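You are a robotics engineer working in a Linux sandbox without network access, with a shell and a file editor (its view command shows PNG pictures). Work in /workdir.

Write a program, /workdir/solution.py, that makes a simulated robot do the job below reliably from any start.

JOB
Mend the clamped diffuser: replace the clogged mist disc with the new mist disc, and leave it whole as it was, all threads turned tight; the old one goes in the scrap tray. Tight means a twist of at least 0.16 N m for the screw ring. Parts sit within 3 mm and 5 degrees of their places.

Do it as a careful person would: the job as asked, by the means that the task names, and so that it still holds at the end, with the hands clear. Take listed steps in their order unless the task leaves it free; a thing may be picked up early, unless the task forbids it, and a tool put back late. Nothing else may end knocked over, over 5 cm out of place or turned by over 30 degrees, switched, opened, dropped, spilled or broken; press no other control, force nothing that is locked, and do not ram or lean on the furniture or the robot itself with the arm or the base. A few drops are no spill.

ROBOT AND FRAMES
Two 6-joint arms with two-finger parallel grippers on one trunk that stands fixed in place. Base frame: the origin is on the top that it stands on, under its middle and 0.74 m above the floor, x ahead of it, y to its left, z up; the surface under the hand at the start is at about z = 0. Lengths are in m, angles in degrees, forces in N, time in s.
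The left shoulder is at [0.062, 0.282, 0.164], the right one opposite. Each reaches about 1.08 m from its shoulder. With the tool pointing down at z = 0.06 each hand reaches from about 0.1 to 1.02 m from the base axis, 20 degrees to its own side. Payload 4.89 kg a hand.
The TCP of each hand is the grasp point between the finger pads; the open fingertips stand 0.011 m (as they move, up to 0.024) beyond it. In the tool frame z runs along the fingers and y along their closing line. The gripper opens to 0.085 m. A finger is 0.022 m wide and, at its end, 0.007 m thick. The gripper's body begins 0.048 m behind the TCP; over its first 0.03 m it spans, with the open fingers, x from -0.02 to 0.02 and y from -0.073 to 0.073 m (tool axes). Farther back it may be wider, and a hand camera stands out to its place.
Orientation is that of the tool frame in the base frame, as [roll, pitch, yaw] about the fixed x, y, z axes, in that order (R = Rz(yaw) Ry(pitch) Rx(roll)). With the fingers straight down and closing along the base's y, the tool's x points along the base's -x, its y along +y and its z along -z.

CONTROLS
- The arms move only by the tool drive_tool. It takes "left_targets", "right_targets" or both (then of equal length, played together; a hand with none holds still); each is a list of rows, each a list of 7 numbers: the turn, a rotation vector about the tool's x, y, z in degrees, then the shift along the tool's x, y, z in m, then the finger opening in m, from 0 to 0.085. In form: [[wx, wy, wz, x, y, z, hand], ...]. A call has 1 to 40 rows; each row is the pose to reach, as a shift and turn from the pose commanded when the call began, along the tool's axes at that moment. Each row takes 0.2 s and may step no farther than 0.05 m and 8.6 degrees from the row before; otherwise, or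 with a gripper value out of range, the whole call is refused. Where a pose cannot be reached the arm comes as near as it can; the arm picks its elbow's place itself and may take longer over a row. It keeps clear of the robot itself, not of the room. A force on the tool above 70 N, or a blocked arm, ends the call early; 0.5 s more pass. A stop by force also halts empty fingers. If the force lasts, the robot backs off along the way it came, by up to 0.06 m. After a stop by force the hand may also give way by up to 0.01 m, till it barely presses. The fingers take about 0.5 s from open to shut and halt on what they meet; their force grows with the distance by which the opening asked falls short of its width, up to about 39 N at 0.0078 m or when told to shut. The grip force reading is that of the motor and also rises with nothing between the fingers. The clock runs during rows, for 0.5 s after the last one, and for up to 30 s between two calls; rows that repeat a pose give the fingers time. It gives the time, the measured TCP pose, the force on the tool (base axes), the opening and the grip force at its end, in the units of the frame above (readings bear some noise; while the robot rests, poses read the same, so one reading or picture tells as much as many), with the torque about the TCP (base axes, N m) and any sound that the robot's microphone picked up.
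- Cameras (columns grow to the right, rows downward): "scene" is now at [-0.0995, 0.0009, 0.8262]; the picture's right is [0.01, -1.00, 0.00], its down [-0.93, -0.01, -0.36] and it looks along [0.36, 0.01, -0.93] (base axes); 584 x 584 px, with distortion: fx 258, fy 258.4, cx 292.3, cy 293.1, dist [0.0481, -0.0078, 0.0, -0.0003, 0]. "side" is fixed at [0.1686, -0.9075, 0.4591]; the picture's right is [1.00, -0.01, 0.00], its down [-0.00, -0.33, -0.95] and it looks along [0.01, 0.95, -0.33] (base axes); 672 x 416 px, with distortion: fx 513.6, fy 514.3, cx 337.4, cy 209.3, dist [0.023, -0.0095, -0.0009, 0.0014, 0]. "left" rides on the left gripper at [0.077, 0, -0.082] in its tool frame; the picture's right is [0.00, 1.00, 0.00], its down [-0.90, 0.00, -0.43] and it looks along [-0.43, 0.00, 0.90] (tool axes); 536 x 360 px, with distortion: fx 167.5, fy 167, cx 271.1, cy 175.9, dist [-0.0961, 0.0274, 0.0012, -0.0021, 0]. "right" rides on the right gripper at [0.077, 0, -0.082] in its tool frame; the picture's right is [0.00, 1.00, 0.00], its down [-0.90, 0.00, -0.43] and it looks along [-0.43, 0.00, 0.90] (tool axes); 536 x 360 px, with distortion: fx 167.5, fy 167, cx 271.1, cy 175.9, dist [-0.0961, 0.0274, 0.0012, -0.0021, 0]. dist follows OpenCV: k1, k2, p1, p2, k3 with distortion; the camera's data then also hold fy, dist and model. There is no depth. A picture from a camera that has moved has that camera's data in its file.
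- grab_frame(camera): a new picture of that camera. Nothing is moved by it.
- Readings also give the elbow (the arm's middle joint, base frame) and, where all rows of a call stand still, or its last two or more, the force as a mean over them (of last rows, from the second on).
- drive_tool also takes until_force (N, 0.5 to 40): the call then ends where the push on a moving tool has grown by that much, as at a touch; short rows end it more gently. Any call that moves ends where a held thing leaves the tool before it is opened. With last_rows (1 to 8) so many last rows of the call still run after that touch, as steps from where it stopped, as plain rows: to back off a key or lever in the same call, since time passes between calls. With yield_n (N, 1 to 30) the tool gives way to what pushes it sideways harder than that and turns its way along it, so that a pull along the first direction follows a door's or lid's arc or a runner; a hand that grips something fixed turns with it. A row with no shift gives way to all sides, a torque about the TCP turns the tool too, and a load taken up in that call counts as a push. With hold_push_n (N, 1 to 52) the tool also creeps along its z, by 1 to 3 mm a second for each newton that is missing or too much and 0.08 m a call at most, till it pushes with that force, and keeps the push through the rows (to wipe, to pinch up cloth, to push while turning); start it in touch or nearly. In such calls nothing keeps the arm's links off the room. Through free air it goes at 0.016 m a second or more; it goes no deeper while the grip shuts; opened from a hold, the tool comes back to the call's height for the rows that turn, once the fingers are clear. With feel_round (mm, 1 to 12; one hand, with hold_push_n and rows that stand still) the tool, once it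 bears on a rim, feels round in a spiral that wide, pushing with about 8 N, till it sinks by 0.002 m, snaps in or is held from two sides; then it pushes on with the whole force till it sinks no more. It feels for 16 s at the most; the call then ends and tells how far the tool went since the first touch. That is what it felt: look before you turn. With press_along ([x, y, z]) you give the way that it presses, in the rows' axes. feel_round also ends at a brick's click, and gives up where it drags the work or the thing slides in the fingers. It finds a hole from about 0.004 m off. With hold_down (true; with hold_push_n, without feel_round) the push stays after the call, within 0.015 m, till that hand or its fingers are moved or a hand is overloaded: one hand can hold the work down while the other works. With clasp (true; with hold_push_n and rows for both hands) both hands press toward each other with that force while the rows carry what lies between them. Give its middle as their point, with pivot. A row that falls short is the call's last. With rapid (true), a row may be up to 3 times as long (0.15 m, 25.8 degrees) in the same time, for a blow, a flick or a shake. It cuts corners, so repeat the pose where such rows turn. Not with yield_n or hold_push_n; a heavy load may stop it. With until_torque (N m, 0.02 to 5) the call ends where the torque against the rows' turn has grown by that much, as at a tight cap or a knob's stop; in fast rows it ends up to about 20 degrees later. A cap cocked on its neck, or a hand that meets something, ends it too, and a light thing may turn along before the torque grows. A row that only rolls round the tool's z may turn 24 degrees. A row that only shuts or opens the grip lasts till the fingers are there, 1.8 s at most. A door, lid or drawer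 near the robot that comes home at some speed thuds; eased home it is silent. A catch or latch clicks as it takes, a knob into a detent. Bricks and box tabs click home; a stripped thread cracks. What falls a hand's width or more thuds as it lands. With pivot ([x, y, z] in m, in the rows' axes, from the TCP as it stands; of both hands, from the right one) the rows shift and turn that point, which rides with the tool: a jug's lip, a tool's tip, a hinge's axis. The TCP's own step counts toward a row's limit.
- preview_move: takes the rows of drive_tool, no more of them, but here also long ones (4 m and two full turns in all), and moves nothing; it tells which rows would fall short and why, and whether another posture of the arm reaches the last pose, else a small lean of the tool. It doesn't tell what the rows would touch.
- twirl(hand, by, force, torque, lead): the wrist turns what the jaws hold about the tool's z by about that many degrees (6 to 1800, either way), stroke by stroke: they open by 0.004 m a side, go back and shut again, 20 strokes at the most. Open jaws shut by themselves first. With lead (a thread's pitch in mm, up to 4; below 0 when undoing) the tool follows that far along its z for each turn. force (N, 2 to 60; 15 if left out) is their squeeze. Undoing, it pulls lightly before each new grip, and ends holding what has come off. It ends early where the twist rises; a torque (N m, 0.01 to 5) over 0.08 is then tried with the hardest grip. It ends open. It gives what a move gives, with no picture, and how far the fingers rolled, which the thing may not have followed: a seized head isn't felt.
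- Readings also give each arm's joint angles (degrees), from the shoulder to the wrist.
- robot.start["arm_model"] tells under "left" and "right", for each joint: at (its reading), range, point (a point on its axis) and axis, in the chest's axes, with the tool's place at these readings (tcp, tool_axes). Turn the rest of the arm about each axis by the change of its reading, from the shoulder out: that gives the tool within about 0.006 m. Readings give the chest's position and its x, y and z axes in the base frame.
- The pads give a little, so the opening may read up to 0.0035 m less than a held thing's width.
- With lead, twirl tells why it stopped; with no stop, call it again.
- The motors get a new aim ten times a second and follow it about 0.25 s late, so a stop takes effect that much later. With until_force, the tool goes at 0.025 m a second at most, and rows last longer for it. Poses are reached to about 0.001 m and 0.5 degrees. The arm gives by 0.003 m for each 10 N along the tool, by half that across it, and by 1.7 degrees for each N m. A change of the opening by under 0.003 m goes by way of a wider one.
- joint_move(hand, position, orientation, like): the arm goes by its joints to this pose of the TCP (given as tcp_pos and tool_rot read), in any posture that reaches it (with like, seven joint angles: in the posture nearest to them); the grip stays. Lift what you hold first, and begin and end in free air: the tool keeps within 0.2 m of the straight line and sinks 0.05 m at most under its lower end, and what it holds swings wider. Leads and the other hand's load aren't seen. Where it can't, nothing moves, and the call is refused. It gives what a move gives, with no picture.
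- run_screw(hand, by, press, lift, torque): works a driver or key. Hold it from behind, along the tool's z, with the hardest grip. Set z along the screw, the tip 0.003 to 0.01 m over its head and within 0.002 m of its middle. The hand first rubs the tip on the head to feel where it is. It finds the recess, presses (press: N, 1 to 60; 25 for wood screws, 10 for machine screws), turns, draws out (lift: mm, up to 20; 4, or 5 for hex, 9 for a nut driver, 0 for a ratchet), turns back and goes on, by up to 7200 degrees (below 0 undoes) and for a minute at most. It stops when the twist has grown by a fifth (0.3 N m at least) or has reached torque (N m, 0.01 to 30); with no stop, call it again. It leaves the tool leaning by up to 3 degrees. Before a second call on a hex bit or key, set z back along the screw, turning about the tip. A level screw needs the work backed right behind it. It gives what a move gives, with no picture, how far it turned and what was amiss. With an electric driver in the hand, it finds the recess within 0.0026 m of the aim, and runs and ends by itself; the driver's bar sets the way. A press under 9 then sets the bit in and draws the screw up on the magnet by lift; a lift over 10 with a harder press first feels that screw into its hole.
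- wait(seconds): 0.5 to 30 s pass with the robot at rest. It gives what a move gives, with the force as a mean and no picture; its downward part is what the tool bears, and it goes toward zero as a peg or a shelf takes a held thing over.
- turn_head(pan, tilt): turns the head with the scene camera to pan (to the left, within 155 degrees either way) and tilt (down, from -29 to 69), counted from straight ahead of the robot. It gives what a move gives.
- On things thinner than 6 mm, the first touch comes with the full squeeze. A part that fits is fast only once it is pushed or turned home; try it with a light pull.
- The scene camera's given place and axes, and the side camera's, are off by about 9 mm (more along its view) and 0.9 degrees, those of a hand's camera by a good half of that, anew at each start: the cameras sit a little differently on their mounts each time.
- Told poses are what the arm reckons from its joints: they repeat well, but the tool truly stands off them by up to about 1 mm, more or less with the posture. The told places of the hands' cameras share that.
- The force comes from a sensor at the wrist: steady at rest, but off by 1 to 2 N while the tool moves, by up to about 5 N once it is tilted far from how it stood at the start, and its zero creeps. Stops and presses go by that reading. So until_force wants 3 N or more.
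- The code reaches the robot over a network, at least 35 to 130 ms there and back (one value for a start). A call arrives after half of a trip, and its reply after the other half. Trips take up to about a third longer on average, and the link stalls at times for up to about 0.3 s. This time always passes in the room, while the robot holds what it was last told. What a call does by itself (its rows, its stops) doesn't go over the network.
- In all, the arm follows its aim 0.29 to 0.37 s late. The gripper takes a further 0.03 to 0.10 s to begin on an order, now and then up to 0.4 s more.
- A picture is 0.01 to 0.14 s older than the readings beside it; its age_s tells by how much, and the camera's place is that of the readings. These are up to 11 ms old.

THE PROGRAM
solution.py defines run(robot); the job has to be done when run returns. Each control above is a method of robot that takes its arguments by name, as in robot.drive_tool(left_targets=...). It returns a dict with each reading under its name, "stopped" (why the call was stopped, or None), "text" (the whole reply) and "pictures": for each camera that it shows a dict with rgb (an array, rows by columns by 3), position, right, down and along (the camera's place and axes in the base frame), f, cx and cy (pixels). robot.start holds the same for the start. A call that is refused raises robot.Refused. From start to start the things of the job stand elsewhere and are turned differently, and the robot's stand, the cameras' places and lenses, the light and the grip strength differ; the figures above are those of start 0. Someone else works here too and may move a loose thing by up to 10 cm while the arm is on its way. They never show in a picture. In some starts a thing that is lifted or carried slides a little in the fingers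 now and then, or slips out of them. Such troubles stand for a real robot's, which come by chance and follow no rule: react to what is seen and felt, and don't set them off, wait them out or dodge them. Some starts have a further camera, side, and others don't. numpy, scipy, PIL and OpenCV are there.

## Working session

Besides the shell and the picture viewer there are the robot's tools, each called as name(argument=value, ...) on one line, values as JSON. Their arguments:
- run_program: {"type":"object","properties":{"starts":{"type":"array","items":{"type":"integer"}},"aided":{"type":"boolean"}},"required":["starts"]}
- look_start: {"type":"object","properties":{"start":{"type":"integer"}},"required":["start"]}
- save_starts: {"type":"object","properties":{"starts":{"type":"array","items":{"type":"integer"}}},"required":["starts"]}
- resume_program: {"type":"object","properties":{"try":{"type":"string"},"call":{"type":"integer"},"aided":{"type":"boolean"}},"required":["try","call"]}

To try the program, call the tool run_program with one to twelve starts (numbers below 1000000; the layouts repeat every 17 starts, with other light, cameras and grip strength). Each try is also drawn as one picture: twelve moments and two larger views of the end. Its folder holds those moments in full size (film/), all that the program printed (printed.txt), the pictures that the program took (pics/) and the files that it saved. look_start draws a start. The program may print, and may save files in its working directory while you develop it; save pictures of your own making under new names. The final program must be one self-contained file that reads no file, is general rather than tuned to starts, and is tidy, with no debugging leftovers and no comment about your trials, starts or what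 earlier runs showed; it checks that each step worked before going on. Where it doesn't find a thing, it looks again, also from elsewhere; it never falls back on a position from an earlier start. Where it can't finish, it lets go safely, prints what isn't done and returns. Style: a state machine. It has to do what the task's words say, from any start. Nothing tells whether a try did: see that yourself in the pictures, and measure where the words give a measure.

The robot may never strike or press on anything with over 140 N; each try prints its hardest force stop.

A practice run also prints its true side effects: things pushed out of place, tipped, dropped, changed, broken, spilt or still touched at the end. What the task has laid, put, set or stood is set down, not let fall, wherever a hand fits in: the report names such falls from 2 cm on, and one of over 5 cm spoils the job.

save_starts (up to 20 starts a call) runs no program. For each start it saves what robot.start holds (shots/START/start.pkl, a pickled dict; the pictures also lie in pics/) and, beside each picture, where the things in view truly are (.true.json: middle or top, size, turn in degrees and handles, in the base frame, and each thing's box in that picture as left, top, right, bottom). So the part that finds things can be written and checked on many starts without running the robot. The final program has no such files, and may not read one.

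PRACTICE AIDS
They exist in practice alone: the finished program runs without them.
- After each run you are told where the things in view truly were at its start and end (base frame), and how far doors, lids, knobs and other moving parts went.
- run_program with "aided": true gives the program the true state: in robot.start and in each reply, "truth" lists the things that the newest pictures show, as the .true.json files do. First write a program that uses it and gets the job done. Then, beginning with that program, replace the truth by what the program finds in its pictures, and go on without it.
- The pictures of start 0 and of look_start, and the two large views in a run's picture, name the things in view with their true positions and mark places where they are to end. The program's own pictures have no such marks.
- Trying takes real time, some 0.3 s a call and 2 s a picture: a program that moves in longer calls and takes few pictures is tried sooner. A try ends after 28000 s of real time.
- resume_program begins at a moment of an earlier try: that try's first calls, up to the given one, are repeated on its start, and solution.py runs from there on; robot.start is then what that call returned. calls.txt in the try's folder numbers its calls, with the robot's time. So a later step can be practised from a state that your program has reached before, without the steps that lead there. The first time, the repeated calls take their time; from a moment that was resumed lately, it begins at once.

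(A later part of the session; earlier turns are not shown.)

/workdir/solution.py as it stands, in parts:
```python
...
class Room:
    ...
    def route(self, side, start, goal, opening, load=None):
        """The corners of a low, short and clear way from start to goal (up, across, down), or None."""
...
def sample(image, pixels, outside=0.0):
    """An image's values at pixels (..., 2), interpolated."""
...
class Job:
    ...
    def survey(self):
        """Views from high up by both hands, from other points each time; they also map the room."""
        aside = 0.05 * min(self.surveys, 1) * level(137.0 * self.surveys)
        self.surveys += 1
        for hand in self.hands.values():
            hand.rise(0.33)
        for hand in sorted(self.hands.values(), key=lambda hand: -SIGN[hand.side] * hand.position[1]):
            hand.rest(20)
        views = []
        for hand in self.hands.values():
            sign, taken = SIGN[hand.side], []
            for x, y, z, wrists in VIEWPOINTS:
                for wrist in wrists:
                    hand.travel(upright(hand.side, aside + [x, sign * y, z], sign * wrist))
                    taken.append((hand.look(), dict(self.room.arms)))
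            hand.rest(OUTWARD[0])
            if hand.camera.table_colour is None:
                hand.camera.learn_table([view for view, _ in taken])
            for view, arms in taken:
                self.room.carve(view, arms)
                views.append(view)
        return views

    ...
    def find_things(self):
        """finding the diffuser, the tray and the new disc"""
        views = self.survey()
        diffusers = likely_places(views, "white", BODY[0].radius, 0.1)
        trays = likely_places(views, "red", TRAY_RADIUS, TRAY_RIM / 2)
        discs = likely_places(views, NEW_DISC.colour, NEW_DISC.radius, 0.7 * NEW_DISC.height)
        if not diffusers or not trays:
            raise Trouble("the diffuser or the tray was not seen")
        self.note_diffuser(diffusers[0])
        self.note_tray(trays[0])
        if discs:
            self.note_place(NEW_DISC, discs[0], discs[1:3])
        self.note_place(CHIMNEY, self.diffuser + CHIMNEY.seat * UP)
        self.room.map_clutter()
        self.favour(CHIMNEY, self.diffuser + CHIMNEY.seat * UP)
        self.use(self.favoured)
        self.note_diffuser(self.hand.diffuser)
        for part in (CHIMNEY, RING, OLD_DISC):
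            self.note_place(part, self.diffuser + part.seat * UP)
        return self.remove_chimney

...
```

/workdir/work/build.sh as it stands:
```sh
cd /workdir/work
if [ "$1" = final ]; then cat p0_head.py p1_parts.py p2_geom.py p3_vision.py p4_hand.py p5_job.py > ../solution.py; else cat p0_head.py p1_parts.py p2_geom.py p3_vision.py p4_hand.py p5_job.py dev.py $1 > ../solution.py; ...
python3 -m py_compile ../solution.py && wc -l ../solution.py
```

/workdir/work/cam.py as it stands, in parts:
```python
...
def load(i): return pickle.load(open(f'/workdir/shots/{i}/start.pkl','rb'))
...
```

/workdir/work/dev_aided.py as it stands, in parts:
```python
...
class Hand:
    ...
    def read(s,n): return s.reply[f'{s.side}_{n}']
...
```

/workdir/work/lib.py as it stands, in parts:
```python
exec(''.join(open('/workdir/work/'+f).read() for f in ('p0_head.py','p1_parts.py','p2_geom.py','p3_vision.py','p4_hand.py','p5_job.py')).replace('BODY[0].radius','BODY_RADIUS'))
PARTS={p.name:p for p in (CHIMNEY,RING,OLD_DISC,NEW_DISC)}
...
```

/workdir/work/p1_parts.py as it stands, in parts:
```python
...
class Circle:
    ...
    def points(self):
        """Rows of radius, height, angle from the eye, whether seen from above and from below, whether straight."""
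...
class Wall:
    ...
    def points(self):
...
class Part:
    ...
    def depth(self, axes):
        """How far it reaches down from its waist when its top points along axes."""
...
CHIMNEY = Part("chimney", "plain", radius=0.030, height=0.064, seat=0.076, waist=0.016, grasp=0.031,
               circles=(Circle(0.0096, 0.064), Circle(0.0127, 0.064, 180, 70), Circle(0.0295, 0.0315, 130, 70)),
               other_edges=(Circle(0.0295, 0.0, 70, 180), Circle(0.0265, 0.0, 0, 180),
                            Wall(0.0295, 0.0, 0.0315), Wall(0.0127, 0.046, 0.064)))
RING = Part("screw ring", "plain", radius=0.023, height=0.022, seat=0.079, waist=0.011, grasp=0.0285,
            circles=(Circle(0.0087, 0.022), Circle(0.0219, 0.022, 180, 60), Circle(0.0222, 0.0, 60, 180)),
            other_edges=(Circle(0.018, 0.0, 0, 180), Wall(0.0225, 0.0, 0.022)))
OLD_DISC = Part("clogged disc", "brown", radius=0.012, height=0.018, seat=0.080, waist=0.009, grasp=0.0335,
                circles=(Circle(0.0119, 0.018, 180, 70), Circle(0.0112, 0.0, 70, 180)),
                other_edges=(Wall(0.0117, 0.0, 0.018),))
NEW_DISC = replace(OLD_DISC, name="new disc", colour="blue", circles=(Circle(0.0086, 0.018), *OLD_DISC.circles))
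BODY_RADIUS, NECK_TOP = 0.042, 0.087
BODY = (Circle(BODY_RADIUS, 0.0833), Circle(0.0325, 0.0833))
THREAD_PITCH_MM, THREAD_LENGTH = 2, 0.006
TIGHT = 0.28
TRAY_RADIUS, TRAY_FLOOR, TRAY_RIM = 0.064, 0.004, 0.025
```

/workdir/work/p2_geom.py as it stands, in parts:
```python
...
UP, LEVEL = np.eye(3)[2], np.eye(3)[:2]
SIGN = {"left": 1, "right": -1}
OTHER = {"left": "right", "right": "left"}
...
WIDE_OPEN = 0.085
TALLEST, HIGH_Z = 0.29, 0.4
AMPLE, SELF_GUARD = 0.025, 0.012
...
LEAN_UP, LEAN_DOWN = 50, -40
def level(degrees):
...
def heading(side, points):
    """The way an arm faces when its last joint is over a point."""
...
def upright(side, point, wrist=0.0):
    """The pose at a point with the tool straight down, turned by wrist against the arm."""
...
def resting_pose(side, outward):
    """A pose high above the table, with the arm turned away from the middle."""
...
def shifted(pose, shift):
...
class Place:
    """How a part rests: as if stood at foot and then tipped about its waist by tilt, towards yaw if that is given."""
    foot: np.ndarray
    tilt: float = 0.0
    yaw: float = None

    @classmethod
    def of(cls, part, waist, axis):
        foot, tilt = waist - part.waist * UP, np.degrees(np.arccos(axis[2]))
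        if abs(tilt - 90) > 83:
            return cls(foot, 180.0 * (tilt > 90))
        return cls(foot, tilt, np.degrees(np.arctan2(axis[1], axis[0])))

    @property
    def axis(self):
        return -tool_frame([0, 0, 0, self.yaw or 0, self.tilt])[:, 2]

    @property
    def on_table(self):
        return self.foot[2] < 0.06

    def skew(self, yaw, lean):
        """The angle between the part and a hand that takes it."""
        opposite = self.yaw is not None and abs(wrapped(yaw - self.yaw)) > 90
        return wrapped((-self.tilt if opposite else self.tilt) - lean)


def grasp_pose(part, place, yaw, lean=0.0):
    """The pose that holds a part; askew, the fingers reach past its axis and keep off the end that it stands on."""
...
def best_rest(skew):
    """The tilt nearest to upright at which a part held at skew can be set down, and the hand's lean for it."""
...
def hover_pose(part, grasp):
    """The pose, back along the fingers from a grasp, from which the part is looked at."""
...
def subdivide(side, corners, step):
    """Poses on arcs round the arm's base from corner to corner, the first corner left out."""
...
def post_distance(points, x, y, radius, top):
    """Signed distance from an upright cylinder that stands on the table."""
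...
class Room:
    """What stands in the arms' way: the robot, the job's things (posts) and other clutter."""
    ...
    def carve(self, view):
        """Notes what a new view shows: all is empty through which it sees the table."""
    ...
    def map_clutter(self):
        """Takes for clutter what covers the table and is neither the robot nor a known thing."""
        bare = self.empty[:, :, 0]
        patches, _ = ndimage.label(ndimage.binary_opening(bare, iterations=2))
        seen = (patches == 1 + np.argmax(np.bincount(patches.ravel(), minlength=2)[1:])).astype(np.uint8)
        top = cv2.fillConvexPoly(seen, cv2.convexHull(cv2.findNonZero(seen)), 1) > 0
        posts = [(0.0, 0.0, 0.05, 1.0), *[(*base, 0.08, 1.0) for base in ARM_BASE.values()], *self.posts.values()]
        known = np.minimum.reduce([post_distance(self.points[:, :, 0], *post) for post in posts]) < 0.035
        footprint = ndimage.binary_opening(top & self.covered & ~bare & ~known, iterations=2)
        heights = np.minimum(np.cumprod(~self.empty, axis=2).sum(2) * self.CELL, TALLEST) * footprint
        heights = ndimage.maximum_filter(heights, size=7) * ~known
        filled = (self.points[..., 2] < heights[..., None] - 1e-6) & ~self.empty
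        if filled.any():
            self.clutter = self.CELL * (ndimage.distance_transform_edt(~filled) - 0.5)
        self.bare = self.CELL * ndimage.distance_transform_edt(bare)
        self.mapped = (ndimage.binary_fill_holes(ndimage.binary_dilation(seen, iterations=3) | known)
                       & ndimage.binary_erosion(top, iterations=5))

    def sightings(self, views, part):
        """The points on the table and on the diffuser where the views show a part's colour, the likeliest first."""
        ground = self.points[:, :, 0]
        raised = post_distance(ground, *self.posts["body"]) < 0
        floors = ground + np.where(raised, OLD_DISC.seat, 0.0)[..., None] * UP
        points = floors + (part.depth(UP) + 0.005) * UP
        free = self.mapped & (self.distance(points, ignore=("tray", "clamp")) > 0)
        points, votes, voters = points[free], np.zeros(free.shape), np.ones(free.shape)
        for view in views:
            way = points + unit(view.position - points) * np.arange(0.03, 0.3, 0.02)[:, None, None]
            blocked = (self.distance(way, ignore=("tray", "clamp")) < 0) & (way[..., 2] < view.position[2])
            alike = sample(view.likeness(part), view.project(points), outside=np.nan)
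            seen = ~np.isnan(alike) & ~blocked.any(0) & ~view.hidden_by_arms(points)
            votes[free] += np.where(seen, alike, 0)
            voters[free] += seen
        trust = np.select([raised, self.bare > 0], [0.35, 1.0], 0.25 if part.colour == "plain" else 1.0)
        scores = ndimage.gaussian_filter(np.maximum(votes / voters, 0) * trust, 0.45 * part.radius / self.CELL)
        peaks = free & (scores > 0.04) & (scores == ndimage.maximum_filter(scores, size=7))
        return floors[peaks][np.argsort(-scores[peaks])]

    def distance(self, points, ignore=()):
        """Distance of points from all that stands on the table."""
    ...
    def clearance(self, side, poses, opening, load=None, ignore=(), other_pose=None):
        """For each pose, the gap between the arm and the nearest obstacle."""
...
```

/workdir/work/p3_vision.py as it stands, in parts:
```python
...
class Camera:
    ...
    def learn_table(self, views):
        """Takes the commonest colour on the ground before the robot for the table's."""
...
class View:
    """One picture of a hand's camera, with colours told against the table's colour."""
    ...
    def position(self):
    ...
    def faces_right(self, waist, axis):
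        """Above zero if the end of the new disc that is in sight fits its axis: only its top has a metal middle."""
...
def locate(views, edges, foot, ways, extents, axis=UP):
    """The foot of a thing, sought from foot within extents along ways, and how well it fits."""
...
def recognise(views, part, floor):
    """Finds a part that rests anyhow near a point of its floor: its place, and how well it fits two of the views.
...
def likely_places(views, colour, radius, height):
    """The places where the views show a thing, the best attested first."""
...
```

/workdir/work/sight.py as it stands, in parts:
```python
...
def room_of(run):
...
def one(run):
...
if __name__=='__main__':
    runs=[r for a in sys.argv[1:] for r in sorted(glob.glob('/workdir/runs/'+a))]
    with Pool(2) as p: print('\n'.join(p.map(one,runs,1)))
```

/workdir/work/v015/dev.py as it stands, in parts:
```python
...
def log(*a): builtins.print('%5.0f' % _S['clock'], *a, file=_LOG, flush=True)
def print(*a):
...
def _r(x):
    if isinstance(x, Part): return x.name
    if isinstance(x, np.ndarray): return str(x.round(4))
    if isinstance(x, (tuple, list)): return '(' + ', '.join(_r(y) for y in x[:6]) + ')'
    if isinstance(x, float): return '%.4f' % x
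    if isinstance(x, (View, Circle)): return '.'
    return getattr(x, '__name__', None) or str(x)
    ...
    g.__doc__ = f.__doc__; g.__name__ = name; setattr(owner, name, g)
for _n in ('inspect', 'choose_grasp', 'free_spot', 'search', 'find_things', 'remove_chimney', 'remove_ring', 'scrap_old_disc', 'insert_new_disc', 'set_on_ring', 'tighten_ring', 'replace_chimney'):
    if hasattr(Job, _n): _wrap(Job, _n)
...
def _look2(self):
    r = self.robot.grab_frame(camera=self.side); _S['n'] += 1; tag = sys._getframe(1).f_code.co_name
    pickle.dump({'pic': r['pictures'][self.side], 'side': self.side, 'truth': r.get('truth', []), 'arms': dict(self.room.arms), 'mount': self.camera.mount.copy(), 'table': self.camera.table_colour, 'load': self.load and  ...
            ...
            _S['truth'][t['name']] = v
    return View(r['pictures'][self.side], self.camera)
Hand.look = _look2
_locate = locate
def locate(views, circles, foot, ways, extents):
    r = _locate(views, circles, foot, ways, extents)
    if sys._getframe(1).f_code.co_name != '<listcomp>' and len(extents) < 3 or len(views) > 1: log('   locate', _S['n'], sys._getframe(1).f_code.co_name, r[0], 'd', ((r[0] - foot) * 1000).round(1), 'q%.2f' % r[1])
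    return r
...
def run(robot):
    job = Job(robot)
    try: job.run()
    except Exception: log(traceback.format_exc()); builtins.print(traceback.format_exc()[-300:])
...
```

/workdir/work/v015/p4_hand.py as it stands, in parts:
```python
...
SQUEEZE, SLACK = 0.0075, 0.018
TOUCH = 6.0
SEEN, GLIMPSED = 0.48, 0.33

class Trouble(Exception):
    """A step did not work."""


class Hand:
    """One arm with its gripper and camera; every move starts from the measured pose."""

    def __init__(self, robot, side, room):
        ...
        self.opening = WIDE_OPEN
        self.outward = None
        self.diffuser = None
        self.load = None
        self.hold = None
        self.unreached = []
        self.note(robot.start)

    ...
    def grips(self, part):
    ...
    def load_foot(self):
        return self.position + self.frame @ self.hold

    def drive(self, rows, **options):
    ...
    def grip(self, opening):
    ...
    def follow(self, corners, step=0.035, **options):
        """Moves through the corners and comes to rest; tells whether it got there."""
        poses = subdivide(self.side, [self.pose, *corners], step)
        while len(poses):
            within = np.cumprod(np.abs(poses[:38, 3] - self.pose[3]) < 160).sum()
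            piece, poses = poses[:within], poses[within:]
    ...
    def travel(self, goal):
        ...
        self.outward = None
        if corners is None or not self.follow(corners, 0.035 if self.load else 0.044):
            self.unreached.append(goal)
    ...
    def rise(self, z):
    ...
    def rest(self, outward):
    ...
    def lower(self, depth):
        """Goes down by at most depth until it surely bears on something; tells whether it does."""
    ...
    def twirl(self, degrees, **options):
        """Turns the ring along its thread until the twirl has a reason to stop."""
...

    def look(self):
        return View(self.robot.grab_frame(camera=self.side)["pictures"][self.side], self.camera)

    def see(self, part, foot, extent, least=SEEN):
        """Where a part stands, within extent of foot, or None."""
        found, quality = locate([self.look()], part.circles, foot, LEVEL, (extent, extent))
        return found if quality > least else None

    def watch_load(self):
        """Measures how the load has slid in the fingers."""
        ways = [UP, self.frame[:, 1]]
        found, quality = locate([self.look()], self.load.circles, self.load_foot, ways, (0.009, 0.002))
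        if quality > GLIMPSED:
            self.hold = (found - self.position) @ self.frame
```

```bash
cd /workdir/work; python3 - <<'E'
import re
def sub(s,a,b):
    assert s.count(a)==1,(s.count(a),a); return s.replace(a,b)
def between(s,a,b,new):
    i=s.index(a); j=s.index(b,i); return s[:i]+new+s[j:]

s=open('p2_geom.py').read()
s=sub(s,'TALLEST, HIGH_Z = 0.29, 0.4','TALLEST, TABLE_RIM, HIGH_Z = 0.29, 0.14, 0.4')
s=sub(s,'''        """Takes for clutter what covers the table and is neither the robot nor a known thing."""''',
'''        """Takes for clutter what covers the table but is not known, and for a rim what lies beyond its far edges."""''')
s=sub(s,'''        heights = ndimage.maximum_filter(heights, size=7) * ~known
''','''        beyond = ~top & (post_distance(self.points[:, :, 0], *self.posts["body"]) > 0.36)
        heights = ndimage.maximum_filter(np.maximum(heights, TABLE_RIM * beyond), size=7) * ~known
''')
s=between(s,'        self.mapped = (ndimage.binary_fill','\n    def sightings','''        self.mapped = top & ndimage.binary_fill_holes(ndimage.binary_dilation(seen, iterations=3) | known)
''')
s=sub(s,'[0.35, 1.0], 0.25','[0.55, 1.0], 0.25')
s=sub(s,'''    @property
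    def axis(self):
        return -tool''','''    @classmethod
    def lying(cls, part, floor, tilt):
        return cls(floor + (part.depth(cls(floor, tilt).axis) - part.waist) * UP, tilt)

    @property
    def axis(self):
        return -tool''')
open('p2_geom.py','w').write(s)

s=open('p4_hand.py').read()
s=sub(s,'SEEN, GLIMPSED = 0.48, 0.33','SEEN, RECOGNISED, GLIMPSED = 0.48, 0.43, 0.33')
s=sub(s,'''    """A step did not work."""
''','''    """A step did not work."""


class Lost(Exception):
    """A part is nowhere to be found."""
''')
s=sub(s,'''        self.hold = None
''','''        self.hold = None
        self.skew = 0.0
''')
s=sub(s,'return self.position + self.frame @ self.hold','return self.position + self.frame @ self.hold - self.load.waist * UP')
s=sub(s,'np.cumprod(np.abs(poses[:38, 3] - self.pose[3]) < 160).sum()','np.cumprod(np.linalg.norm(poses[:38, 3:] - self.pose[3:], axis=1) < 160).sum()')
s=sub(s,'''        self.outward = None
        if corners is None or''','''        if corners is None or''')
s=sub(s,'''        poses = subdivide(self.side, [self.pose, *corners], step)
''','''        poses, self.outward = subdivide(self.side, [self.pose, *corners], step), None
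''')
s=s[:s.index('    def look(self)')]+'''    def look(self):
        return View(self.robot.grab_frame(camera=self.side)["pictures"][self.side], self.camera, self.room.arms)

    def see(self, part, place, extent, least=SEEN):
        """The place of a part that rests as at place and within extent of it, or None."""
        view, tipping = self.look(), part.waist * (UP - place.axis)
        edges = part.edges if place.tilt else part.circles
        foot, quality = locate([view], edges, place.foot + tipping, LEVEL, (extent, extent), place.axis)
        inverted = part is NEW_DISC and view.faces_right(foot + part.waist * place.axis, place.axis) < -0.3
        return replace(place, foot=foot - tipping) if quality > least and not inverted else None

    def watch_load(self):
        """Measures how an upright load has slid in the fingers."""
        ways = [UP, self.frame[:, 1]]
        foot, quality = locate([self.look()], self.load.circles, self.load_foot, ways, (0.009, 0.002))
        if quality > GLIMPSED:
            self.hold = self.hold + (foot - self.load_foot) @ self.frame
'''
open('p4_hand.py','w').write(s)
E
cat > p5_job.py <<'E'


# ----------------------------------------------------------------------- job

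OUTWARD = (95, 70, 120, 45, 145, 20)
VIEWPOINTS = ((0.42, 0.22, 0.38, (0, -140)), (0.21, 0.13, 0.35, (-115, -10)))
MOST_TRIES, MOST_SEARCHES = 8, 4


class Job:
    """The states of the job; each can be entered again and returns the next one."""

    def __init__(self, robot):
        self.robot = robot
        self.room = Room()
        self.hands = {side: Hand(robot, side, self.room) for side in SIGN}
        self.hand = self.hands["left"]
        self.favoured = "left"
        self.diffuser = None
        self.tray = None
        self.places = {}
        self.yaws = {}
        self.surveys = 0
        self.ring_is_on = True

    # ---- what is known about the things

    def seat(self, part):
        return Place(self.diffuser + part.seat * UP)

    def note_place(self, part, place):
        self.places[part] = place
        top = place.foot[2] + part.waist + part.depth(-place.axis)
        self.room.posts[part.name] = (*place.foot[:2], part.span if place.tilt % 180 else part.radius, top)

    def forget_place(self, part):
        self.places.pop(part, None)
        self.room.posts.pop(part.name, None)

    def note_diffuser(self, foot):
        self.diffuser = foot
        self.room.posts.update(plate=(*foot[:2], 0.072, 0.008), clamp=(*foot[:2], 0.058, 0.04),
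                               body=(*foot[:2], 0.043, NECK_TOP))

    def note_tray(self, middle):
        self.tray = Place(middle + TRAY_FLOOR * UP)
        self.room.posts["tray"] = (*middle[:2], 1.15 * TRAY_RADIUS, TRAY_RIM)

    def beneath(self, foot):
        """The names of the things that stand at this very place."""
        return [name for name, (x, y, _, _) in self.room.posts.items() if np.hypot(x - foot[0], y - foot[1]) < 0.015]

    # ---- looking

    def survey(self):
        """Views from high up by both hands, from other points each time; they also map the room."""
        aside = 0.05 * min(self.surveys, 1) * level(137.0 * self.surveys)
        self.surveys += 1
        for hand in self.hands.values():
            hand.rise(0.33)
        self.rest_arms({hand: 20 for hand in sorted(self.hands.values(), key=lambda h: -SIGN[h.side] * h.position[1])})
        views = []
        for hand in self.hands.values():
            sign, taken = SIGN[hand.side], []
            for x, y, z, wrists in VIEWPOINTS:
                for wrist in wrists:
                    hand.travel(upright(hand.side, aside + [x, sign * y, z], sign * wrist))
                    taken.append(hand.look())
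            hand.rest(OUTWARD[0])
            if hand.camera.table_colour is None:
                hand.camera.learn_table(taken)
            views += taken
        return views

    def look_around(self):
        """Views to all sides from above the place where the hand is."""
        hand, views = self.hand, []
        hand.rise(0.2)
        hand.grip(WIDE_OPEN)
        middle = hand.position
        for wrist in (0, -115, 115):
            with suppress(Trouble):
                hand.travel(upright(hand.side, middle, wrist))
                views.append(hand.look())
        return views

    def examine(self, part, floor):
        """Looks closely and from all sides for a part near a point of its floor, and notes how it rests."""
        self.choose_grasp(part, Place(floor))
        hand, views = self.hand, []
        over = floor + (max(part.height, 2 * part.radius) + 0.045) * UP
        hand.rise(over[2])
        hand.grip(WIDE_OPEN)
        for wrist in np.copysign(1, hand.pose[3] - heading(hand.side, hand.pose)) * np.array([135, 45, -45, -135]):
            poses = np.array([upright(hand.side, over + higher * UP, wrist) for higher in (0, 0.04, 0.08, 0.14)])
            for pose in poses[self.room.clearance(hand.side, poses, WIDE_OPEN) > 0.006][:1]:
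                with suppress(Trouble):
                    hand.travel(pose)
                    views.append(hand.look())
        if len(views) > 1:
            place, quality = recognise(views, part, floor)
            if quality > RECOGNISED:
                self.note_place(part, place)

    def search(self, part):
        """Finds a missing part: first from afar, then closely wherever it seems to be."""
        for searches in range(MOST_SEARCHES):
            for floor in self.room.sightings(self.survey() if searches else self.look_around(), part)[:3]:
                with suppress(Trouble):
                    self.examine(part, floor)
                if part in self.places:
                    return
        raise Lost(f"the {part.name} is nowhere to be found")

    def wrists_round(self, z, count):
        """Evenly spread wrist angles with most room for the working hand at height z over the diffuser."""
        hand = self.hand
        sets = [first + np.arange(count) * 90.0 for first in np.arange(-160.0, 161 - 90 * (count - 1), 5)]
        gaps = [self.room.clearance(hand.side, [upright(hand.side, self.diffuser + z * UP, wrist) for wrist in wrists],
                                    hand.opening, ignore=self.beneath(self.diffuser)).min() for wrists in sets]
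        return sets[np.argmax(np.minimum(gaps, AMPLE) - 1e-5 * np.abs(np.mean(sets, axis=1)))]

    def calibrate(self):
        """Calibrates the working hand's camera; the hand then knows the diffuser's place exactly."""
        hand = self.hand
        hand.grip(WIDE_OPEN)
        hand.travel(upright(hand.side, self.diffuser + 0.25 * UP))
        views = [hand.look()]
        guess, _ = locate(views, BODY, self.diffuser, LEVEL, (0.035, 0.035))
        for wrist in self.wrists_round(0.18, 4):
            hand.travel(upright(hand.side, guess + 0.18 * UP, wrist))
            views.append(hand.look())
        foot, quality = calibrate(views, guess)
        if quality < SEEN:
            hand.camera.mount = np.zeros(6)
            raise Trouble("the diffuser is not where it seemed to be")
        hand.diffuser = foot

    def inspect(self, part):
        """How far a part stands off its seat, seen from two sides; None if it is not there."""
        hand, views = self.hand, []
        seat = hand.diffuser + part.seat * UP
        z = part.seat + part.height + 0.045
        poses = [upright(hand.side, hand.diffuser + z * UP, wrist) for wrist in self.wrists_round(z, 2)]
        for pose in sorted(poses, key=lambda pose: abs(pose[3] - hand.pose[3])):
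            hand.travel(pose)
            views.append(hand.look())
        foot, quality = locate(views, part.circles, seat + 0.004 * UP, np.eye(3), (0.005, 0.005, 0.008))
        if quality < SEEN or part is NEW_DISC and views[0].faces_right(foot + part.waist * UP, UP) < -0.3:
            return None
        self.note_place(part, Place(foot))
        return foot - seat

    # ---- choosing hands, poses and spots

    def roomiest(self, side, part, place, leans=(0,), outward=None):
        """The best pose for holding a part at a place, and its merit: the room that it leaves, less drawbacks.

        A part that has tipped over is held across its axis, and so that it can be set down nearer to upright.
        Otherwise the yaw that held it there before is preferred, so that it comes back unturned.
        """
        hand, facing = self.hands[side], heading(side, place.foot)
        former = self.yaws.get((part, place.on_table)) if place.yaw is None else place.yaw
        yaws = facing + np.arange(-150, 151, 15) + (0 if former is None else (former - facing + 7.5) % 15 - 7.5)
        poses = np.array([grasp_pose(part, place, yaw, lean) for lean in leans for yaw in yaws
                          if place.yaw is None or (yaw - place.yaw + 1) % 180 < 2])
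        other = None if outward is None else resting_pose(OTHER[side], outward)
        gaps = np.min([self.room.clearance(side, way, 2 * part.radius + SLACK, None, self.beneath(place.foot), other)
                       for way in (poses, [hover_pose(part, pose) for pose in poses])], axis=0)
        twist = np.abs(poses[:, 3] - facing - (hand.pose[3] - heading(side, hand.pose)) / 2)
        merits = np.minimum(gaps, AMPLE) - 2e-5 * twist - 0.008 * (poses[:, 4] != 0) - 3e-4 * np.abs(poses[:, 4])
        if place.tilt:
            rests = np.array([abs(best_rest(place.skew(*pose[3:]))[0]) for pose in poses])
            merits += 0.06 * (gaps > 0.002) * (np.ceil(abs(place.tilt) / 90) - rests / 90)
        elif former is not None:
            merits += 0.01 * (gaps > 0.003) * ((poses[:, 3] - former + 1) % 360 < 2)
        for failed in hand.unreached:
            if np.linalg.norm(failed[:2] - place.foot[:2]) < 0.04 + 0.002 * abs(failed[4]):
                merits -= 0.006 + 0.02 * (np.abs(poses[:, 3:] - failed[3:]) < [35, 6]).all(1)
        return poses[merits.argmax()], merits.max()

    def favour(self, part, goal):
        """Favours the hand with more room for a part at goal, or else the one nearer to the diffuser."""
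        self.favoured = max(SIGN, key=lambda side: self.roomiest(side, part, goal, outward=OUTWARD[0])[1]
                            + 0.007 * (SIGN[side] * self.diffuser[1] > 0))

    @staticmethod
    def rest_arms(outwards):
        """Brings both arms to rest, in the given order or else the other way round."""
        first, second = outwards
        with suppress(Trouble):
            first.rest(outwards[first])
        second.rest(outwards[second])
        first.rest(outwards[first])

    def use(self, side, outward=OUTWARD[0]):
        """Makes a hand the working one, with the other arm turned out of its way."""
        hand, other = self.hands[side], self.hands[OTHER[side]]
        if hand.diffuser is None and outward != OUTWARD[0]:
            self.use(side)
        if other.outward != outward:
            self.rest_arms({hand: hand.outward or 20, other: outward})
        self.hand = hand
        if hand.diffuser is None:
            self.calibrate()

    def choose_grasp(self, part, place):
        """Takes the hand with most room at a part for the working one, and gives its grasp."""
        leans = (0, -12, 12, -24, 24, *((LEAN_UP, LEAN_DOWN) if place.tilt else ())) if place.on_table else (0,)
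        choices = []
        for side in SIGN:
            for rank, outward in enumerate(OUTWARD):
                pose, merit = self.roomiest(side, part, place, leans, outward)
                choices.append((merit - 0.0005 * rank - 0.007 * (side != self.favoured), merit, side, outward, pose))
        _, merit, side, outward, pose = max(choices, key=lambda choice: choice[0])
        if merit < -0.03:
            self.forget_place(part)
            raise Trouble(f"no hand has room to take the {part.name}")
        self.use(side, outward)
        return pose

    def free_spot(self):
        """A place and pose for the load on a bare spot near the diffuser, where it can be taken up again."""
        hand, part = self.hand, self.hand.load
        tilt, lean = best_rest(hand.skew)
        spots = self.room.points[::2, ::2, 0].reshape(-1, 3)
        gaps = np.minimum(self.room.bare[::2, ::2].ravel(), self.room.distance(spots + 0.005 * UP))
        gaps -= part.span if tilt else part.radius
        merits = np.minimum(gaps, 0.045) - 0.12 * np.linalg.norm(spots - self.diffuser, axis=1)
        choices = []
        for index in [index for index in np.argsort(-merits) if gaps[index] > 0.012][:80]:
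            place = Place.lying(part, spots[index], tilt)
            pose, merit = self.roomiest(hand.side, part, place, (lean,))
            if tilt % 180:
                place = replace(place, yaw=pose[3])
            _, later = self.roomiest(self.favoured, part, place, (LEAN_UP, LEAN_DOWN) if tilt else (0,), OUTWARD[0])
            choices.append((merits[index] + merit + later, place, pose))
        if not choices:
            raise Trouble(f"there is no free spot for the {part.name}")
        return max(choices, key=lambda choice: choice[0])[1:]

    # ---- handling parts

    def approach(self, part):
        """Brings the open fingers round a part at its noted place; tells whether it is there."""
        expected = self.places[part]
        pose = self.choose_grasp(part, expected)
        hand = self.hand
        hand.rise(expected.foot[2] + part.height + 0.03)
        hand.grip(2 * part.radius + SLACK)
        hand.travel(hover_pose(part, pose))
        place = hand.see(part, expected, 0.03)
        if place is None:
            self.forget_place(part)
            return False
        self.note_place(part, place)
        if np.linalg.norm(place.foot - expected.foot) > 0.012:
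            return False
        pose = grasp_pose(part, place, *pose[3:])
        hand.follow([hover_pose(part, pose)])
        if not hand.follow([pose], 0.005, until_force=2 * TOUCH):
            hand.unreached.append(pose)
        elif place.tilt or not place.on_table or hand.see(part, place, 0.003, GLIMPSED):
            return True
        hand.follow([hover_pose(part, pose)], 0.01)
        return False

    def reach(self, part):
        """Brings the open fingers round a part, wherever it has got to."""
        for _ in range(5):
            if part not in self.places:
                self.search(part)
            if self.approach(part):
                return
        raise Trouble(f"the fingers did not get round the {part.name}")

    def lift(self, part, place):
        """Shuts the fingers on a part and lifts it clear of its place."""
        hand, foot = self.hand, place.foot
        hand.grip(2 * part.radius - SQUEEZE)
        if not hand.grips(part):
            raise Trouble(f"the fingers missed the {part.name}")
        hand.load, hand.skew = part, place.skew(*hand.pose[3:])
        hand.hold = (foot + part.waist * UP - hand.position) @ hand.frame * [1, 0, 1]
        self.yaws.setdefault((part, place.on_table), hand.pose[3])
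        self.forget_place(part)
        top = max([foot[2], *[self.room.posts[name][3] for name in self.beneath(foot)]])
        if not hand.follow([shifted(hand.pose, (top - foot[2] + (0.035 if place.tilt else 0.02)) * UP)], 0.008):
            raise Trouble(f"the {part.name} did not come free")

    def take(self, part, goal):
        """Gets a part upright into a hand that has room at goal, setting it down in between if need be."""
        self.favour(part, goal)
        for _ in range(6):
            if self.hand.load is not part:
                self.reach(part)
                self.lift(part, self.places[part])
            side = self.hand.side
            if abs(self.hand.skew) < 3 and (side == self.favoured or self.roomiest(side, part, goal)[1] > 0.002):
                return
            self.set_aside()
        raise Trouble(f"the {part.name} could not be brought to its place")

    def let_go(self, place):
        hand, part = self.hand, self.hand.load
        hand.load = None
        hand.grip(2 * part.radius + SLACK)
        self.note_place(part, place)
        self.yaws[part, place.on_table] = hand.pose[3]
        hand.follow([hover_pose(part, hand.pose)], 0.01)

    def set_down(self, place, pose):
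        """Lowers the load onto a surface and lets go."""
        hand, part = self.hand, self.hand.load
        hand.travel(shifted(pose, 0.016 * UP))
        hand.lower(0.026)
        if hand.position[2] > pose[2] + 0.012:
            self.room.posts[f"thing at {place.foot}"] = (*place.foot[:2], 0.02, hand.position[2] - pose[2])
            raise Trouble(f"something is under the {part.name}")
        self.let_go(place)

    def set_aside(self):
        self.set_down(*self.free_spot())

    def insert(self, part, rest):
        """Brings a part down onto the diffuser until its foot is at height rest, and lets go."""
        self.take(part, Place(self.diffuser + rest * UP))
        hand = self.hand
        goal = Place(hand.diffuser + rest * UP)
        top = max(self.room.posts[name][3] for name in self.beneath(self.diffuser))
        pose, _ = self.roomiest(hand.side, part, goal)
        hand.travel(shifted(pose, (top + 0.016 - rest) * UP))
        self.places[part] = goal
        hand.watch_load()
        for _ in range(2):
            hand.follow([np.r_[hand.position + hand.diffuser + (top + 0.005) * UP - hand.load_foot, pose[3:]]], 0.004)
        hand.lower(top + 0.005 - rest + 0.007)
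        hand.watch_load()
        if hand.load_foot[2] > rest + 0.002:
            hand.drive(np.zeros((3, 6)), hold_push_n=8, feel_round=3)
            hand.watch_load()
        self.let_go(Place(hand.load_foot))

    def require_seated(self, part):
        offset = self.inspect(part)
        if offset is None or np.linalg.norm(offset[:2]) > 0.0025 or abs(offset[2]) > 0.002:
            raise Trouble(f"the {part.name} does not sit in its place")

    def undo_ring(self):
        """Unscrews the ring and lifts it off."""
        self.reach(RING)
        hand = self.hand
        self.ring_is_on = not self.places[RING].on_table
        for _ in range(4):
            if not self.ring_is_on:
                break
            hand.twirl(-1260)
            self.ring_is_on = "come off" not in hand.stopped
        if self.ring_is_on:
            raise Trouble("the screw ring does not come off")
        self.lift(RING, self.places[RING] if self.places[RING].on_table else Place(hand.position - RING.grasp * UP))

    # ---- states

    def find_things(self):
        """finding the diffuser, the tray and the new disc"""
        views = self.survey()
        diffusers = likely_places(views, "white", BODY_RADIUS, 0.1)
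        trays = likely_places(views, "red", TRAY_RADIUS, TRAY_RIM / 2)
        for view in views:
            self.room.carve(view)
        if not diffusers or not trays:
            raise Trouble("the diffuser or the tray was not seen")
        self.note_diffuser(diffusers[0])
        self.note_tray(trays[0])
        self.note_place(CHIMNEY, self.seat(CHIMNEY))
        self.room.map_clutter()
        for floor in self.room.sightings(views, NEW_DISC)[:1]:
            self.note_place(NEW_DISC, Place(floor))
        self.favour(CHIMNEY, self.seat(CHIMNEY))
        self.use(self.favoured)
        self.note_diffuser(self.hand.diffuser)
        for part in (CHIMNEY, RING, OLD_DISC):
            self.note_place(part, self.seat(part))
        return self.remove_chimney

    def remove_chimney(self):
        """taking off the chimney"""
        self.take(CHIMNEY, self.seat(CHIMNEY))
        self.set_aside()
        return self.remove_ring

    def remove_ring(self):
        """unscrewing the ring"""
        if self.ring_is_on:
            self.undo_ring()
        self.take(RING, self.seat(RING))
        self.set_aside()
        return self.scrap_old_disc

    def scrap_old_disc(self):
        """putting the clogged disc in the scrap tray"""
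        self.take(OLD_DISC, self.tray)
        hand = self.hand
        for _ in range(3):
            pose, _ = self.roomiest(hand.side, OLD_DISC, self.tray)
            hand.travel(shifted(pose, 0.08 * UP))
            trays = likely_places([hand.look()], "red", TRAY_RADIUS, TRAY_RIM / 2)
            if not trays:
                self.set_aside()
                for middle in likely_places(self.survey(), "red", TRAY_RADIUS, TRAY_RIM / 2)[:1]:
                    self.note_tray(middle)
                raise Trouble("the tray is not where it was")
            if np.linalg.norm(trays[0][:2] - self.tray.foot[:2]) < 0.02:
                break
            self.note_tray(trays[0])
        self.set_down(self.tray, pose)
        if not hand.see(OLD_DISC, self.tray, 0.02):
            raise Trouble("the clogged disc is not seen in the tray")
        return self.insert_new_disc

    def insert_new_disc(self):
        """putting in the new disc"""
        self.insert(NEW_DISC, NEW_DISC.seat)
        self.require_seated(NEW_DISC)
        return self.set_on_ring

    def set_on_ring(self):
        """setting the ring on its thread"""
        if self.ring_is_on:
            self.undo_ring()
        self.insert(RING, RING.seat + THREAD_LENGTH)
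        offset = self.inspect(RING)
        if offset is None or np.linalg.norm(offset[:2]) > 0.003 or offset[2] > THREAD_LENGTH + 0.003:
            raise Trouble("the screw ring does not rest on its thread")
        return self.tighten_ring

    def tighten_ring(self):
        """tightening the ring"""
        self.reach(RING)
        hand, place = self.hand, self.places[RING]
        if place.tilt or np.linalg.norm((place.foot - hand.diffuser)[:2]) > 0.004:
            return self.set_on_ring
        self.ring_is_on = True
        hand.follow([shifted(hand.pose, (hand.diffuser - hand.position) * [1, 1, 0])])
        stops = 0
        for _ in range(6):
            hand.twirl(1260, torque=TIGHT)
            stops = stops + 1 if "torque asked for" in hand.stopped else 0
            if stops == 2:
                break
        hand.follow([hover_pose(RING, hand.pose)], 0.01)
        offset = self.inspect(RING)
        if offset is None or stops < 2 or abs(offset[2]) > 0.002:
            return self.set_on_ring
        return self.replace_chimney

    def replace_chimney(self):
        """putting back the chimney"""
        self.insert(CHIMNEY, CHIMNEY.seat)
        self.require_seated(CHIMNEY)
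        return None

    # ---- running

    def free_hand(self):
        """After trouble: draws back from whatever the fingers are at, keeping a load."""
        hand = self.hand
        with suppress(Trouble, self.robot.Refused):
            if not hand.load:
                hand.grip(min(max(hand.opening, hand.width + SLACK), WIDE_OPEN))
            hand.rise(min(hand.position[2] + 0.03, HIGH_Z))

    def withdraw(self):
        """Sets down what is still held and takes the hands clear."""
        for _ in range(3):
            with suppress(Trouble, self.robot.Refused):
                if self.hand.load:
                    self.set_aside()
                self.hand.rest(20)
                return
            self.free_hand()

    def run(self):
        states = [self.find_things, self.remove_chimney, self.remove_ring, self.scrap_old_disc,
                  self.insert_new_disc, self.set_on_ring, self.tighten_ring, self.replace_chimney]
        state, tries = states[0], Counter()
        while state and tries[state] < MOST_TRIES:
            tries[state] += 1
            try:
                state = state()
            except (Trouble, Lost, self.robot.Refused) as trouble:
                print(f"While {state.__doc__}: {trouble}.")
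                self.free_hand()
                if isinstance(trouble, Lost):
                    break
        self.withdraw()
        if state:
            print("Not done: " + "; ".join(left.__doc__ for left in states[states.index(state):]) + ".")
        else:
            print("The diffuser is mended.")


def run(robot):
    Job(robot).run()
E
sed -i "s/.replace('BODY\[0\].radius','BODY_RADIUS')//" lib.py; cat lib.py | head -2; sed -i 's/Views from high up by both hands, from other points each time; they also map the room./Views from high up by both hands, from other points each time./' p5_job.py
OMP_NUM_THREADS=1 python3 sight.py '017_*' '015_*' | grep -v "rank 0 of .*mm *\(cpu.*\)\?$"
```

```text
exec(''.join(open('/workdir/work/'+f).read() for f in ('p0_head.py','p1_parts.py','p2_geom.py','p3_vision.py','p4_hand.py','p5_job.py')))
PARTS={p.name:p for p in (CHIMNEY,RING,OLD_DISC,NEW_DISC)}
      chimney rank 0 of 12, off 18 mm   <<< true [0.327 0.165 0.03 ] best [[0.31 0.16 0.  ]]
      screw ring rank 0 of 15, off 17 mm   <<< true [0.197 0.08  0.011] best [[0.18 0.08 0.  ]]
017_start27 survey disc rank 2 of 7, off 9 mm   <<< true [0.076 0.237 0.009] best [[ 0.55 -0.31  0.  ]] cpu 0.5
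      new disc rank 1 of 4, off 6 mm   <<< true [ 0.296 -0.075  0.012] best [[-0.11 -0.31  0.  ]]
/017_start3 survey disc rank 0 of 10, off 17 mm   <<< true [0.063 0.298 0.009] best [[0.08 0.3  0.  ]] cpu 0.5
      clogged disc rank 0 of 3, off 92 mm   <<< true [0.229 0.132 0.009] best [[0.23 0.04 0.  ]]
      chimney rank 0 of 15, off 17 mm   <<< true [0.126 0.079 0.027] best [[0.14 0.07 0.  ]]
      clogged disc rank 0 of 0, off 9000 mm   <<< true [ 1.682  1.921 -0.728] best []
015_start33 survey disc rank 1 of 3, off 4 mm   <<< true [0.243 0.233 0.009] best [[ 0.6 -0.5  0. ]] cpu 0.4
      around new disc rank 0 of 0, off 9000 mm   <<< true [0.119 0.049 0.089] best []
      around screw ring rank 1 of 17, off 1 mm   <<< true [0.199 0.09  0.011] best [[-0.02  0.12  0.  ]]
      around screw ring rank 10 of 17, off 70 mm   <<< true [0.199 0.09  0.011] best [[-0.02  0.12  0.  ]]
      around screw ring rank 1 of 16, off 8 mm   <<< true [ 0.243 -0.037  0.011] best [[ 0.22 -0.19  0.  ]]
      around screw ring rank 3 of 17, off 0 mm   <<< true [0.07 0.15 0.09] best [[-0.09  0.25  0.  ]]
      around screw ring rank 1 of 19, off 4 mm   <<< true [-0.008  0.136  0.011] best [[ 0.22 -0.06  0.  ]]
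```

```bash
cd /workdir/work; python3 - <<'E'
def sub(s,a,b):
    assert s.count(a)==1,(s.count(a),a); return s.replace(a,b)
s=open('p2_geom.py').read()
s=sub(s,'''        raised = post_distance(ground, *self.posts["body"]) < 0
''','''        away = post_distance(ground, *self.posts["body"])
        raised = away < 0
''')
s=sub(s,"np.argsort(-scores[peaks])]","np.argsort(-scores[peaks] / (1 + (away[peaks] / 0.3) ** 2))]")
s=sub(s,'self.posts["body"]) > 0.36)','self.posts["body"]) > FAR)')
s=sub(s,'TALLEST, TABLE_RIM, HIGH_Z = 0.29, 0.14, 0.4','TALLEST, TABLE_RIM, HIGH_Z, FAR = 0.29, 0.14, 0.4, 0.36')
open('p2_geom.py','w').write(s)
s=open('p5_job.py').read()
s=sub(s,'''        self.room.map_clutter()
        for floor in self.room.sightings(views, NEW_DISC)[:1]:
            self.note_place(NEW_DISC, Place(floor))
''','''        discs = likely_places(views, NEW_DISC.colour, NEW_DISC.radius, 0.7 * NEW_DISC.height)
        for foot in [foot for foot in discs if np.linalg.norm(foot - self.diffuser) < FAR][:1]:
            self.note_place(NEW_DISC, Place(foot))
        self.room.map_clutter()
''')
open('p5_job.py','w').write(s)
E
cat > rm2.py <<'E'
from sight import *
ims=[]
for run in sys.argv[1:]:
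    room,views,t=room_of('/workdir/runs/'+run); f=room.clutter<0
    H=(f*np.arange(f.shape[2])*0.01).max(2); im=np.zeros(H.shape+(3,),np.uint8); im[room.mapped]=(90,90,90); im[room.bare>0]=(60,130,60); m=f.any(2)
    im[m]=cv2.applyColorMap((H/0.3*255).astype(np.uint8),cv2.COLORMAP_JET)[m]; S=3
    im=cv2.resize(im,None,fx=S,fy=S,interpolation=cv2.INTER_NEAREST)
    px=lambda p:tuple(((np.array(p[:2])-[-0.5,-0.8])[::-1]/0.01*S+S/2).astype(int).tolist())
    for x,y,rad,_ in room.posts.values(): cv2.circle(im,px((x,y)),int(rad*100*S),(255,255,255),1)
    for k,p in enumerate(room.sightings(views,NEW_DISC)[:4]): cv2.putText(im,str(k),px(p),0,0.5,(255,0,255),2)
    cv2.circle(im,px(t),4,(255,255,0),1); cv2.putText(im,run,(3,15),0,0.5,(255,255,255)); ims.append(im)
while len(ims)%3: ims.append(ims[0]*0)
cv2.imwrite('v.png',np.vstack([np.hstack(ims[i:i+3]) for i in range(0,len(ims),3)]))
E
OMP_NUM_THREADS=1 python3 rm2.py 017_start27 015_start33 017_start4 017_start9 017_start5 015_start37
```

```text
(no output)
```

View /workdir/work/v.png

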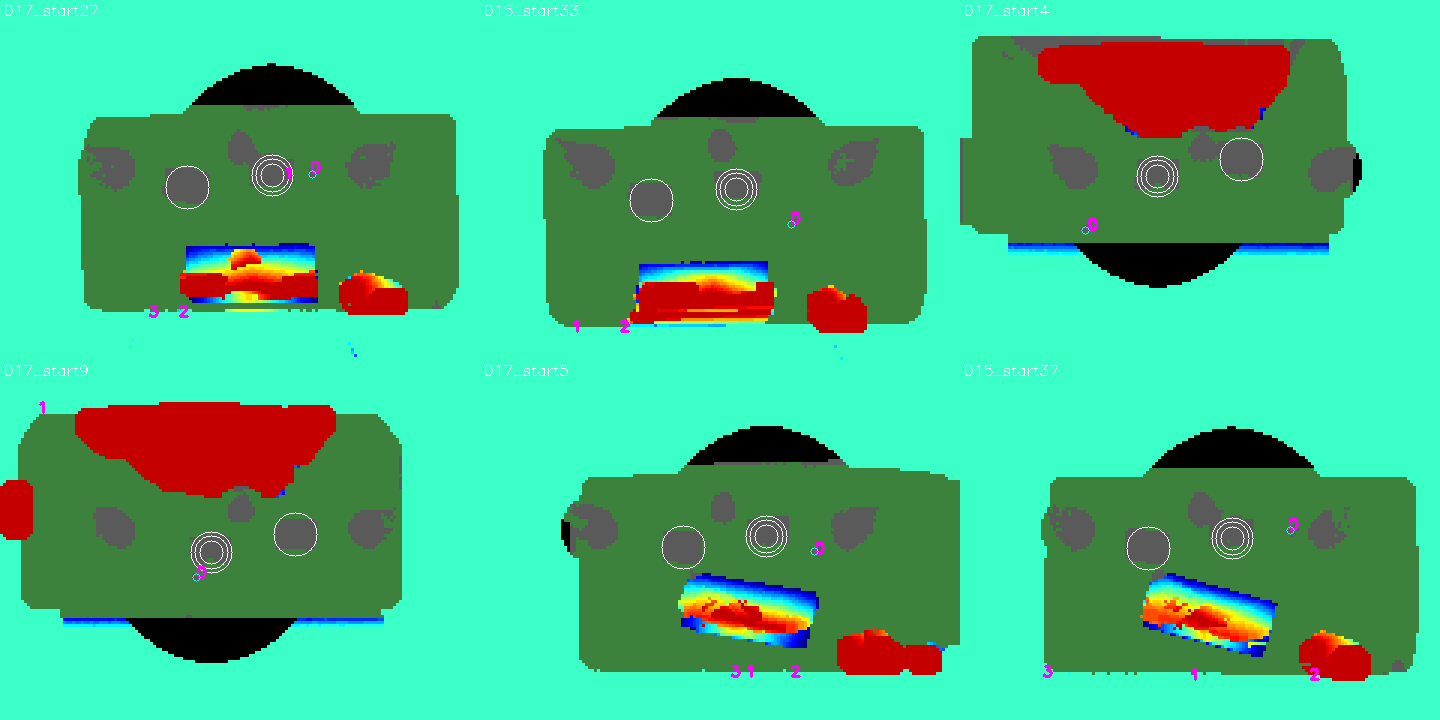

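```bash
cd /workdir/work; python3 - <<'E'
def sub(s,a,b):
    assert s.count(a)==1,(s.count(a),a); return s.replace(a,b)
s=open('dev.py').read()
s=sub(s,"    if isinstance(x, np.ndarray): return","    if isinstance(x, Place): return 'P%s t%.0f y%s' % (x.foot.round(4), x.tilt, x.yaw and round(x.yaw))\n    if isinstance(x, np.ndarray): return")
s=sub(s,"'free_spot', 'search',","'free_spot', 'search', 'examine', 'lift',")
s=sub(s,"return View(r['pictures'][self.side], self.camera)","return View(r['pictures'][self.side], self.camera, self.room.arms)")
s=sub(s,"""def locate(views, circles, foot, ways, extents):
    r = _locate(views, circles, foot, ways, extents)""","""def locate(views, circles, foot, ways, extents, axis=UP):
    r = _locate(views, circles, foot, ways, extents, axis)""")
s=sub(s,"def run(robot):","""_rec = recognise
def recognise(views, part, floor):
    r = _rec(views, part, floor); log('   recognise', len(views), _r(r)); return r
_sight = Room.sightings
def _sight2(self, views, part):
    r = _sight(self, views, part); log('   sightings', _S['n'], r[:4].round(2).tolist()); return r
Room.sightings = _sight2
_route = Room.route
def _route2(self, side, start, goal, opening, load=None):
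    r = _route(self, side, start, goal, opening, load)
    if r is None:
        log('   NOROUTE', side, start, goal, 'other', self.arms[OTHER[side]], self.clearance(side, [start, goal], opening, load))
        pickle.dump(dict(clutter=self.clutter.astype(np.float16), posts=self.posts, arms=self.arms, args=(side, start, goal, opening, load and load.name)), open('noroute%d.pk' % _S['clock'], 'wb'))
    return r
Room.route = _route2
def run(robot):""")
s=sub(s,"    job = Job(robot)\n","    job = _S['job'] = Job(robot)\n")
open('dev.py','w').write(s)
E
cat > inject.py <<'E'

_travel = Hand.travel
def _travel2(self, goal):
    job = _S['job']; part = self.load
    if 'rng' not in _S:
        rng = _S['rng'] = np.random.default_rng(int(abs(self.robot.start['pictures']['left']['f']) * 1e4) % 100000 + 1)
        _S['plan'] = {[CHIMNEY, RING, OLD_DISC, NEW_DISC][i] for i in rng.choice(4, 2, replace=False, p=[.28, .28, .12, .32])}
    rng = _S['rng']
    if part in _S['plan']:
        _S['plan'].discard(part)
        for _ in range(60):
            lean = rng.choice([-38, 50, 50]); z = rng.uniform(0.035, 0.09)
            xy = self.diffuser[:2] + rng.uniform(0.07, 0.15) * level(rng.uniform(0, 360))[:2]
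            if job.room.distance(np.r_[xy, 0.03][None])[0] < part.radius or sample(job.room.bare.astype(np.float32), ((xy - job.room.CORNER[:2]) / 0.01)[::-1]) < 0.03: continue
            pose, merit = job.roomiest(self.side, part, Place(np.r_[xy, z]), (lean,))
            if merit + 0.008 + 3e-4 * abs(lean) > 0.004: break
        _travel(self, pose)
        self.load = None; self.opening = min(2 * part.radius + 0.025, 0.085)
        self.drive([[0] * 6] * 3); log('DROP', part.name, pose)
        self.follow([hover_pose(part, self.pose)])
        raise Trouble('TEST DROP ' + part.name)
    _travel(self, goal)
Hand.travel = _travel2
E
sh build.sh inject.py; python3 -m pyflakes ../solution.py 2>/dev/null | head
cat > nr.py <<'E'
from lib import *; from fall import P
np.set_printoptions(precision=3,suppress=True)
r=P('/workdir/runs/015_start40/room.pk'); room=Room(); room.clutter=r['clutter'].astype(float); room.posts=r['posts']
for side in SIGN:
  for a in OUTWARD:
    for b in OUTWARD:
      for o in (95,20):
        room.arms={side:resting_pose(side,a),OTHER[side]:resting_pose(OTHER[side],o)}
        if a!=b and room.route(side,resting_pose(side,a),resting_pose(side,b),0.085) is None: print(side,a,b,o,room.clearance(side,[resting_pose(side,a),resting_pose(side,b)],0.085))
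E
python3 nr.py; grep -n "rest\b\|stop\|follow" ../runs/015_start40/log.txt | tail; tail -22 ../runs/015_start40/calls.txt | cut -c1-200
```

```text
1435 ../solution.py
11:  103    stop left [0.2206, -0.0607, 0.0311] [0.3, 0.3, 1.6] 0.06 stopped in row 11 (left hand): touch  
12:  104    stop left [0.2206, -0.0603, 0.0311] [0.1, 0.1, 1.2] 0.06 stopped in row 3 (left hand): touch  
18:  217    stop left [0.1199, 0.0508, 0.1205] [0.1, 0.5, 0.0] 0.046 it has come off its thread and is still held -360.0 
20:  226    stop left [0.0003, 0.1405, 0.0444] [0.2, 0.3, 0.5] 0.0388 stopped in row 20 (left hand): the held thing left the tool  
84 302.6 s drive_tool
85 302.7 s grab_frame
86 306.4 s drive_tool
87 306.5 s grab_frame
88 311.4 s drive_tool
89 315.9 s drive_tool
90 316.0 s grab_frame
91 321.0 s drive_tool
92 323.0 s drive_tool
93 324.5 s drive_tool
94 325.5 s drive_tool
95 327.5 s drive_tool
96 327.6 s grab_frame
97 332.1 s drive_tool
98 332.2 s grab_frame
99 337.7 s drive_tool
100 340.9 s drive_tool
101 340.9 s grab_frame
102 343.8 s drive_tool
103 346.2 s drive_tool
104 354.3 s drive_tool
105 356.9 s drive_tool
```

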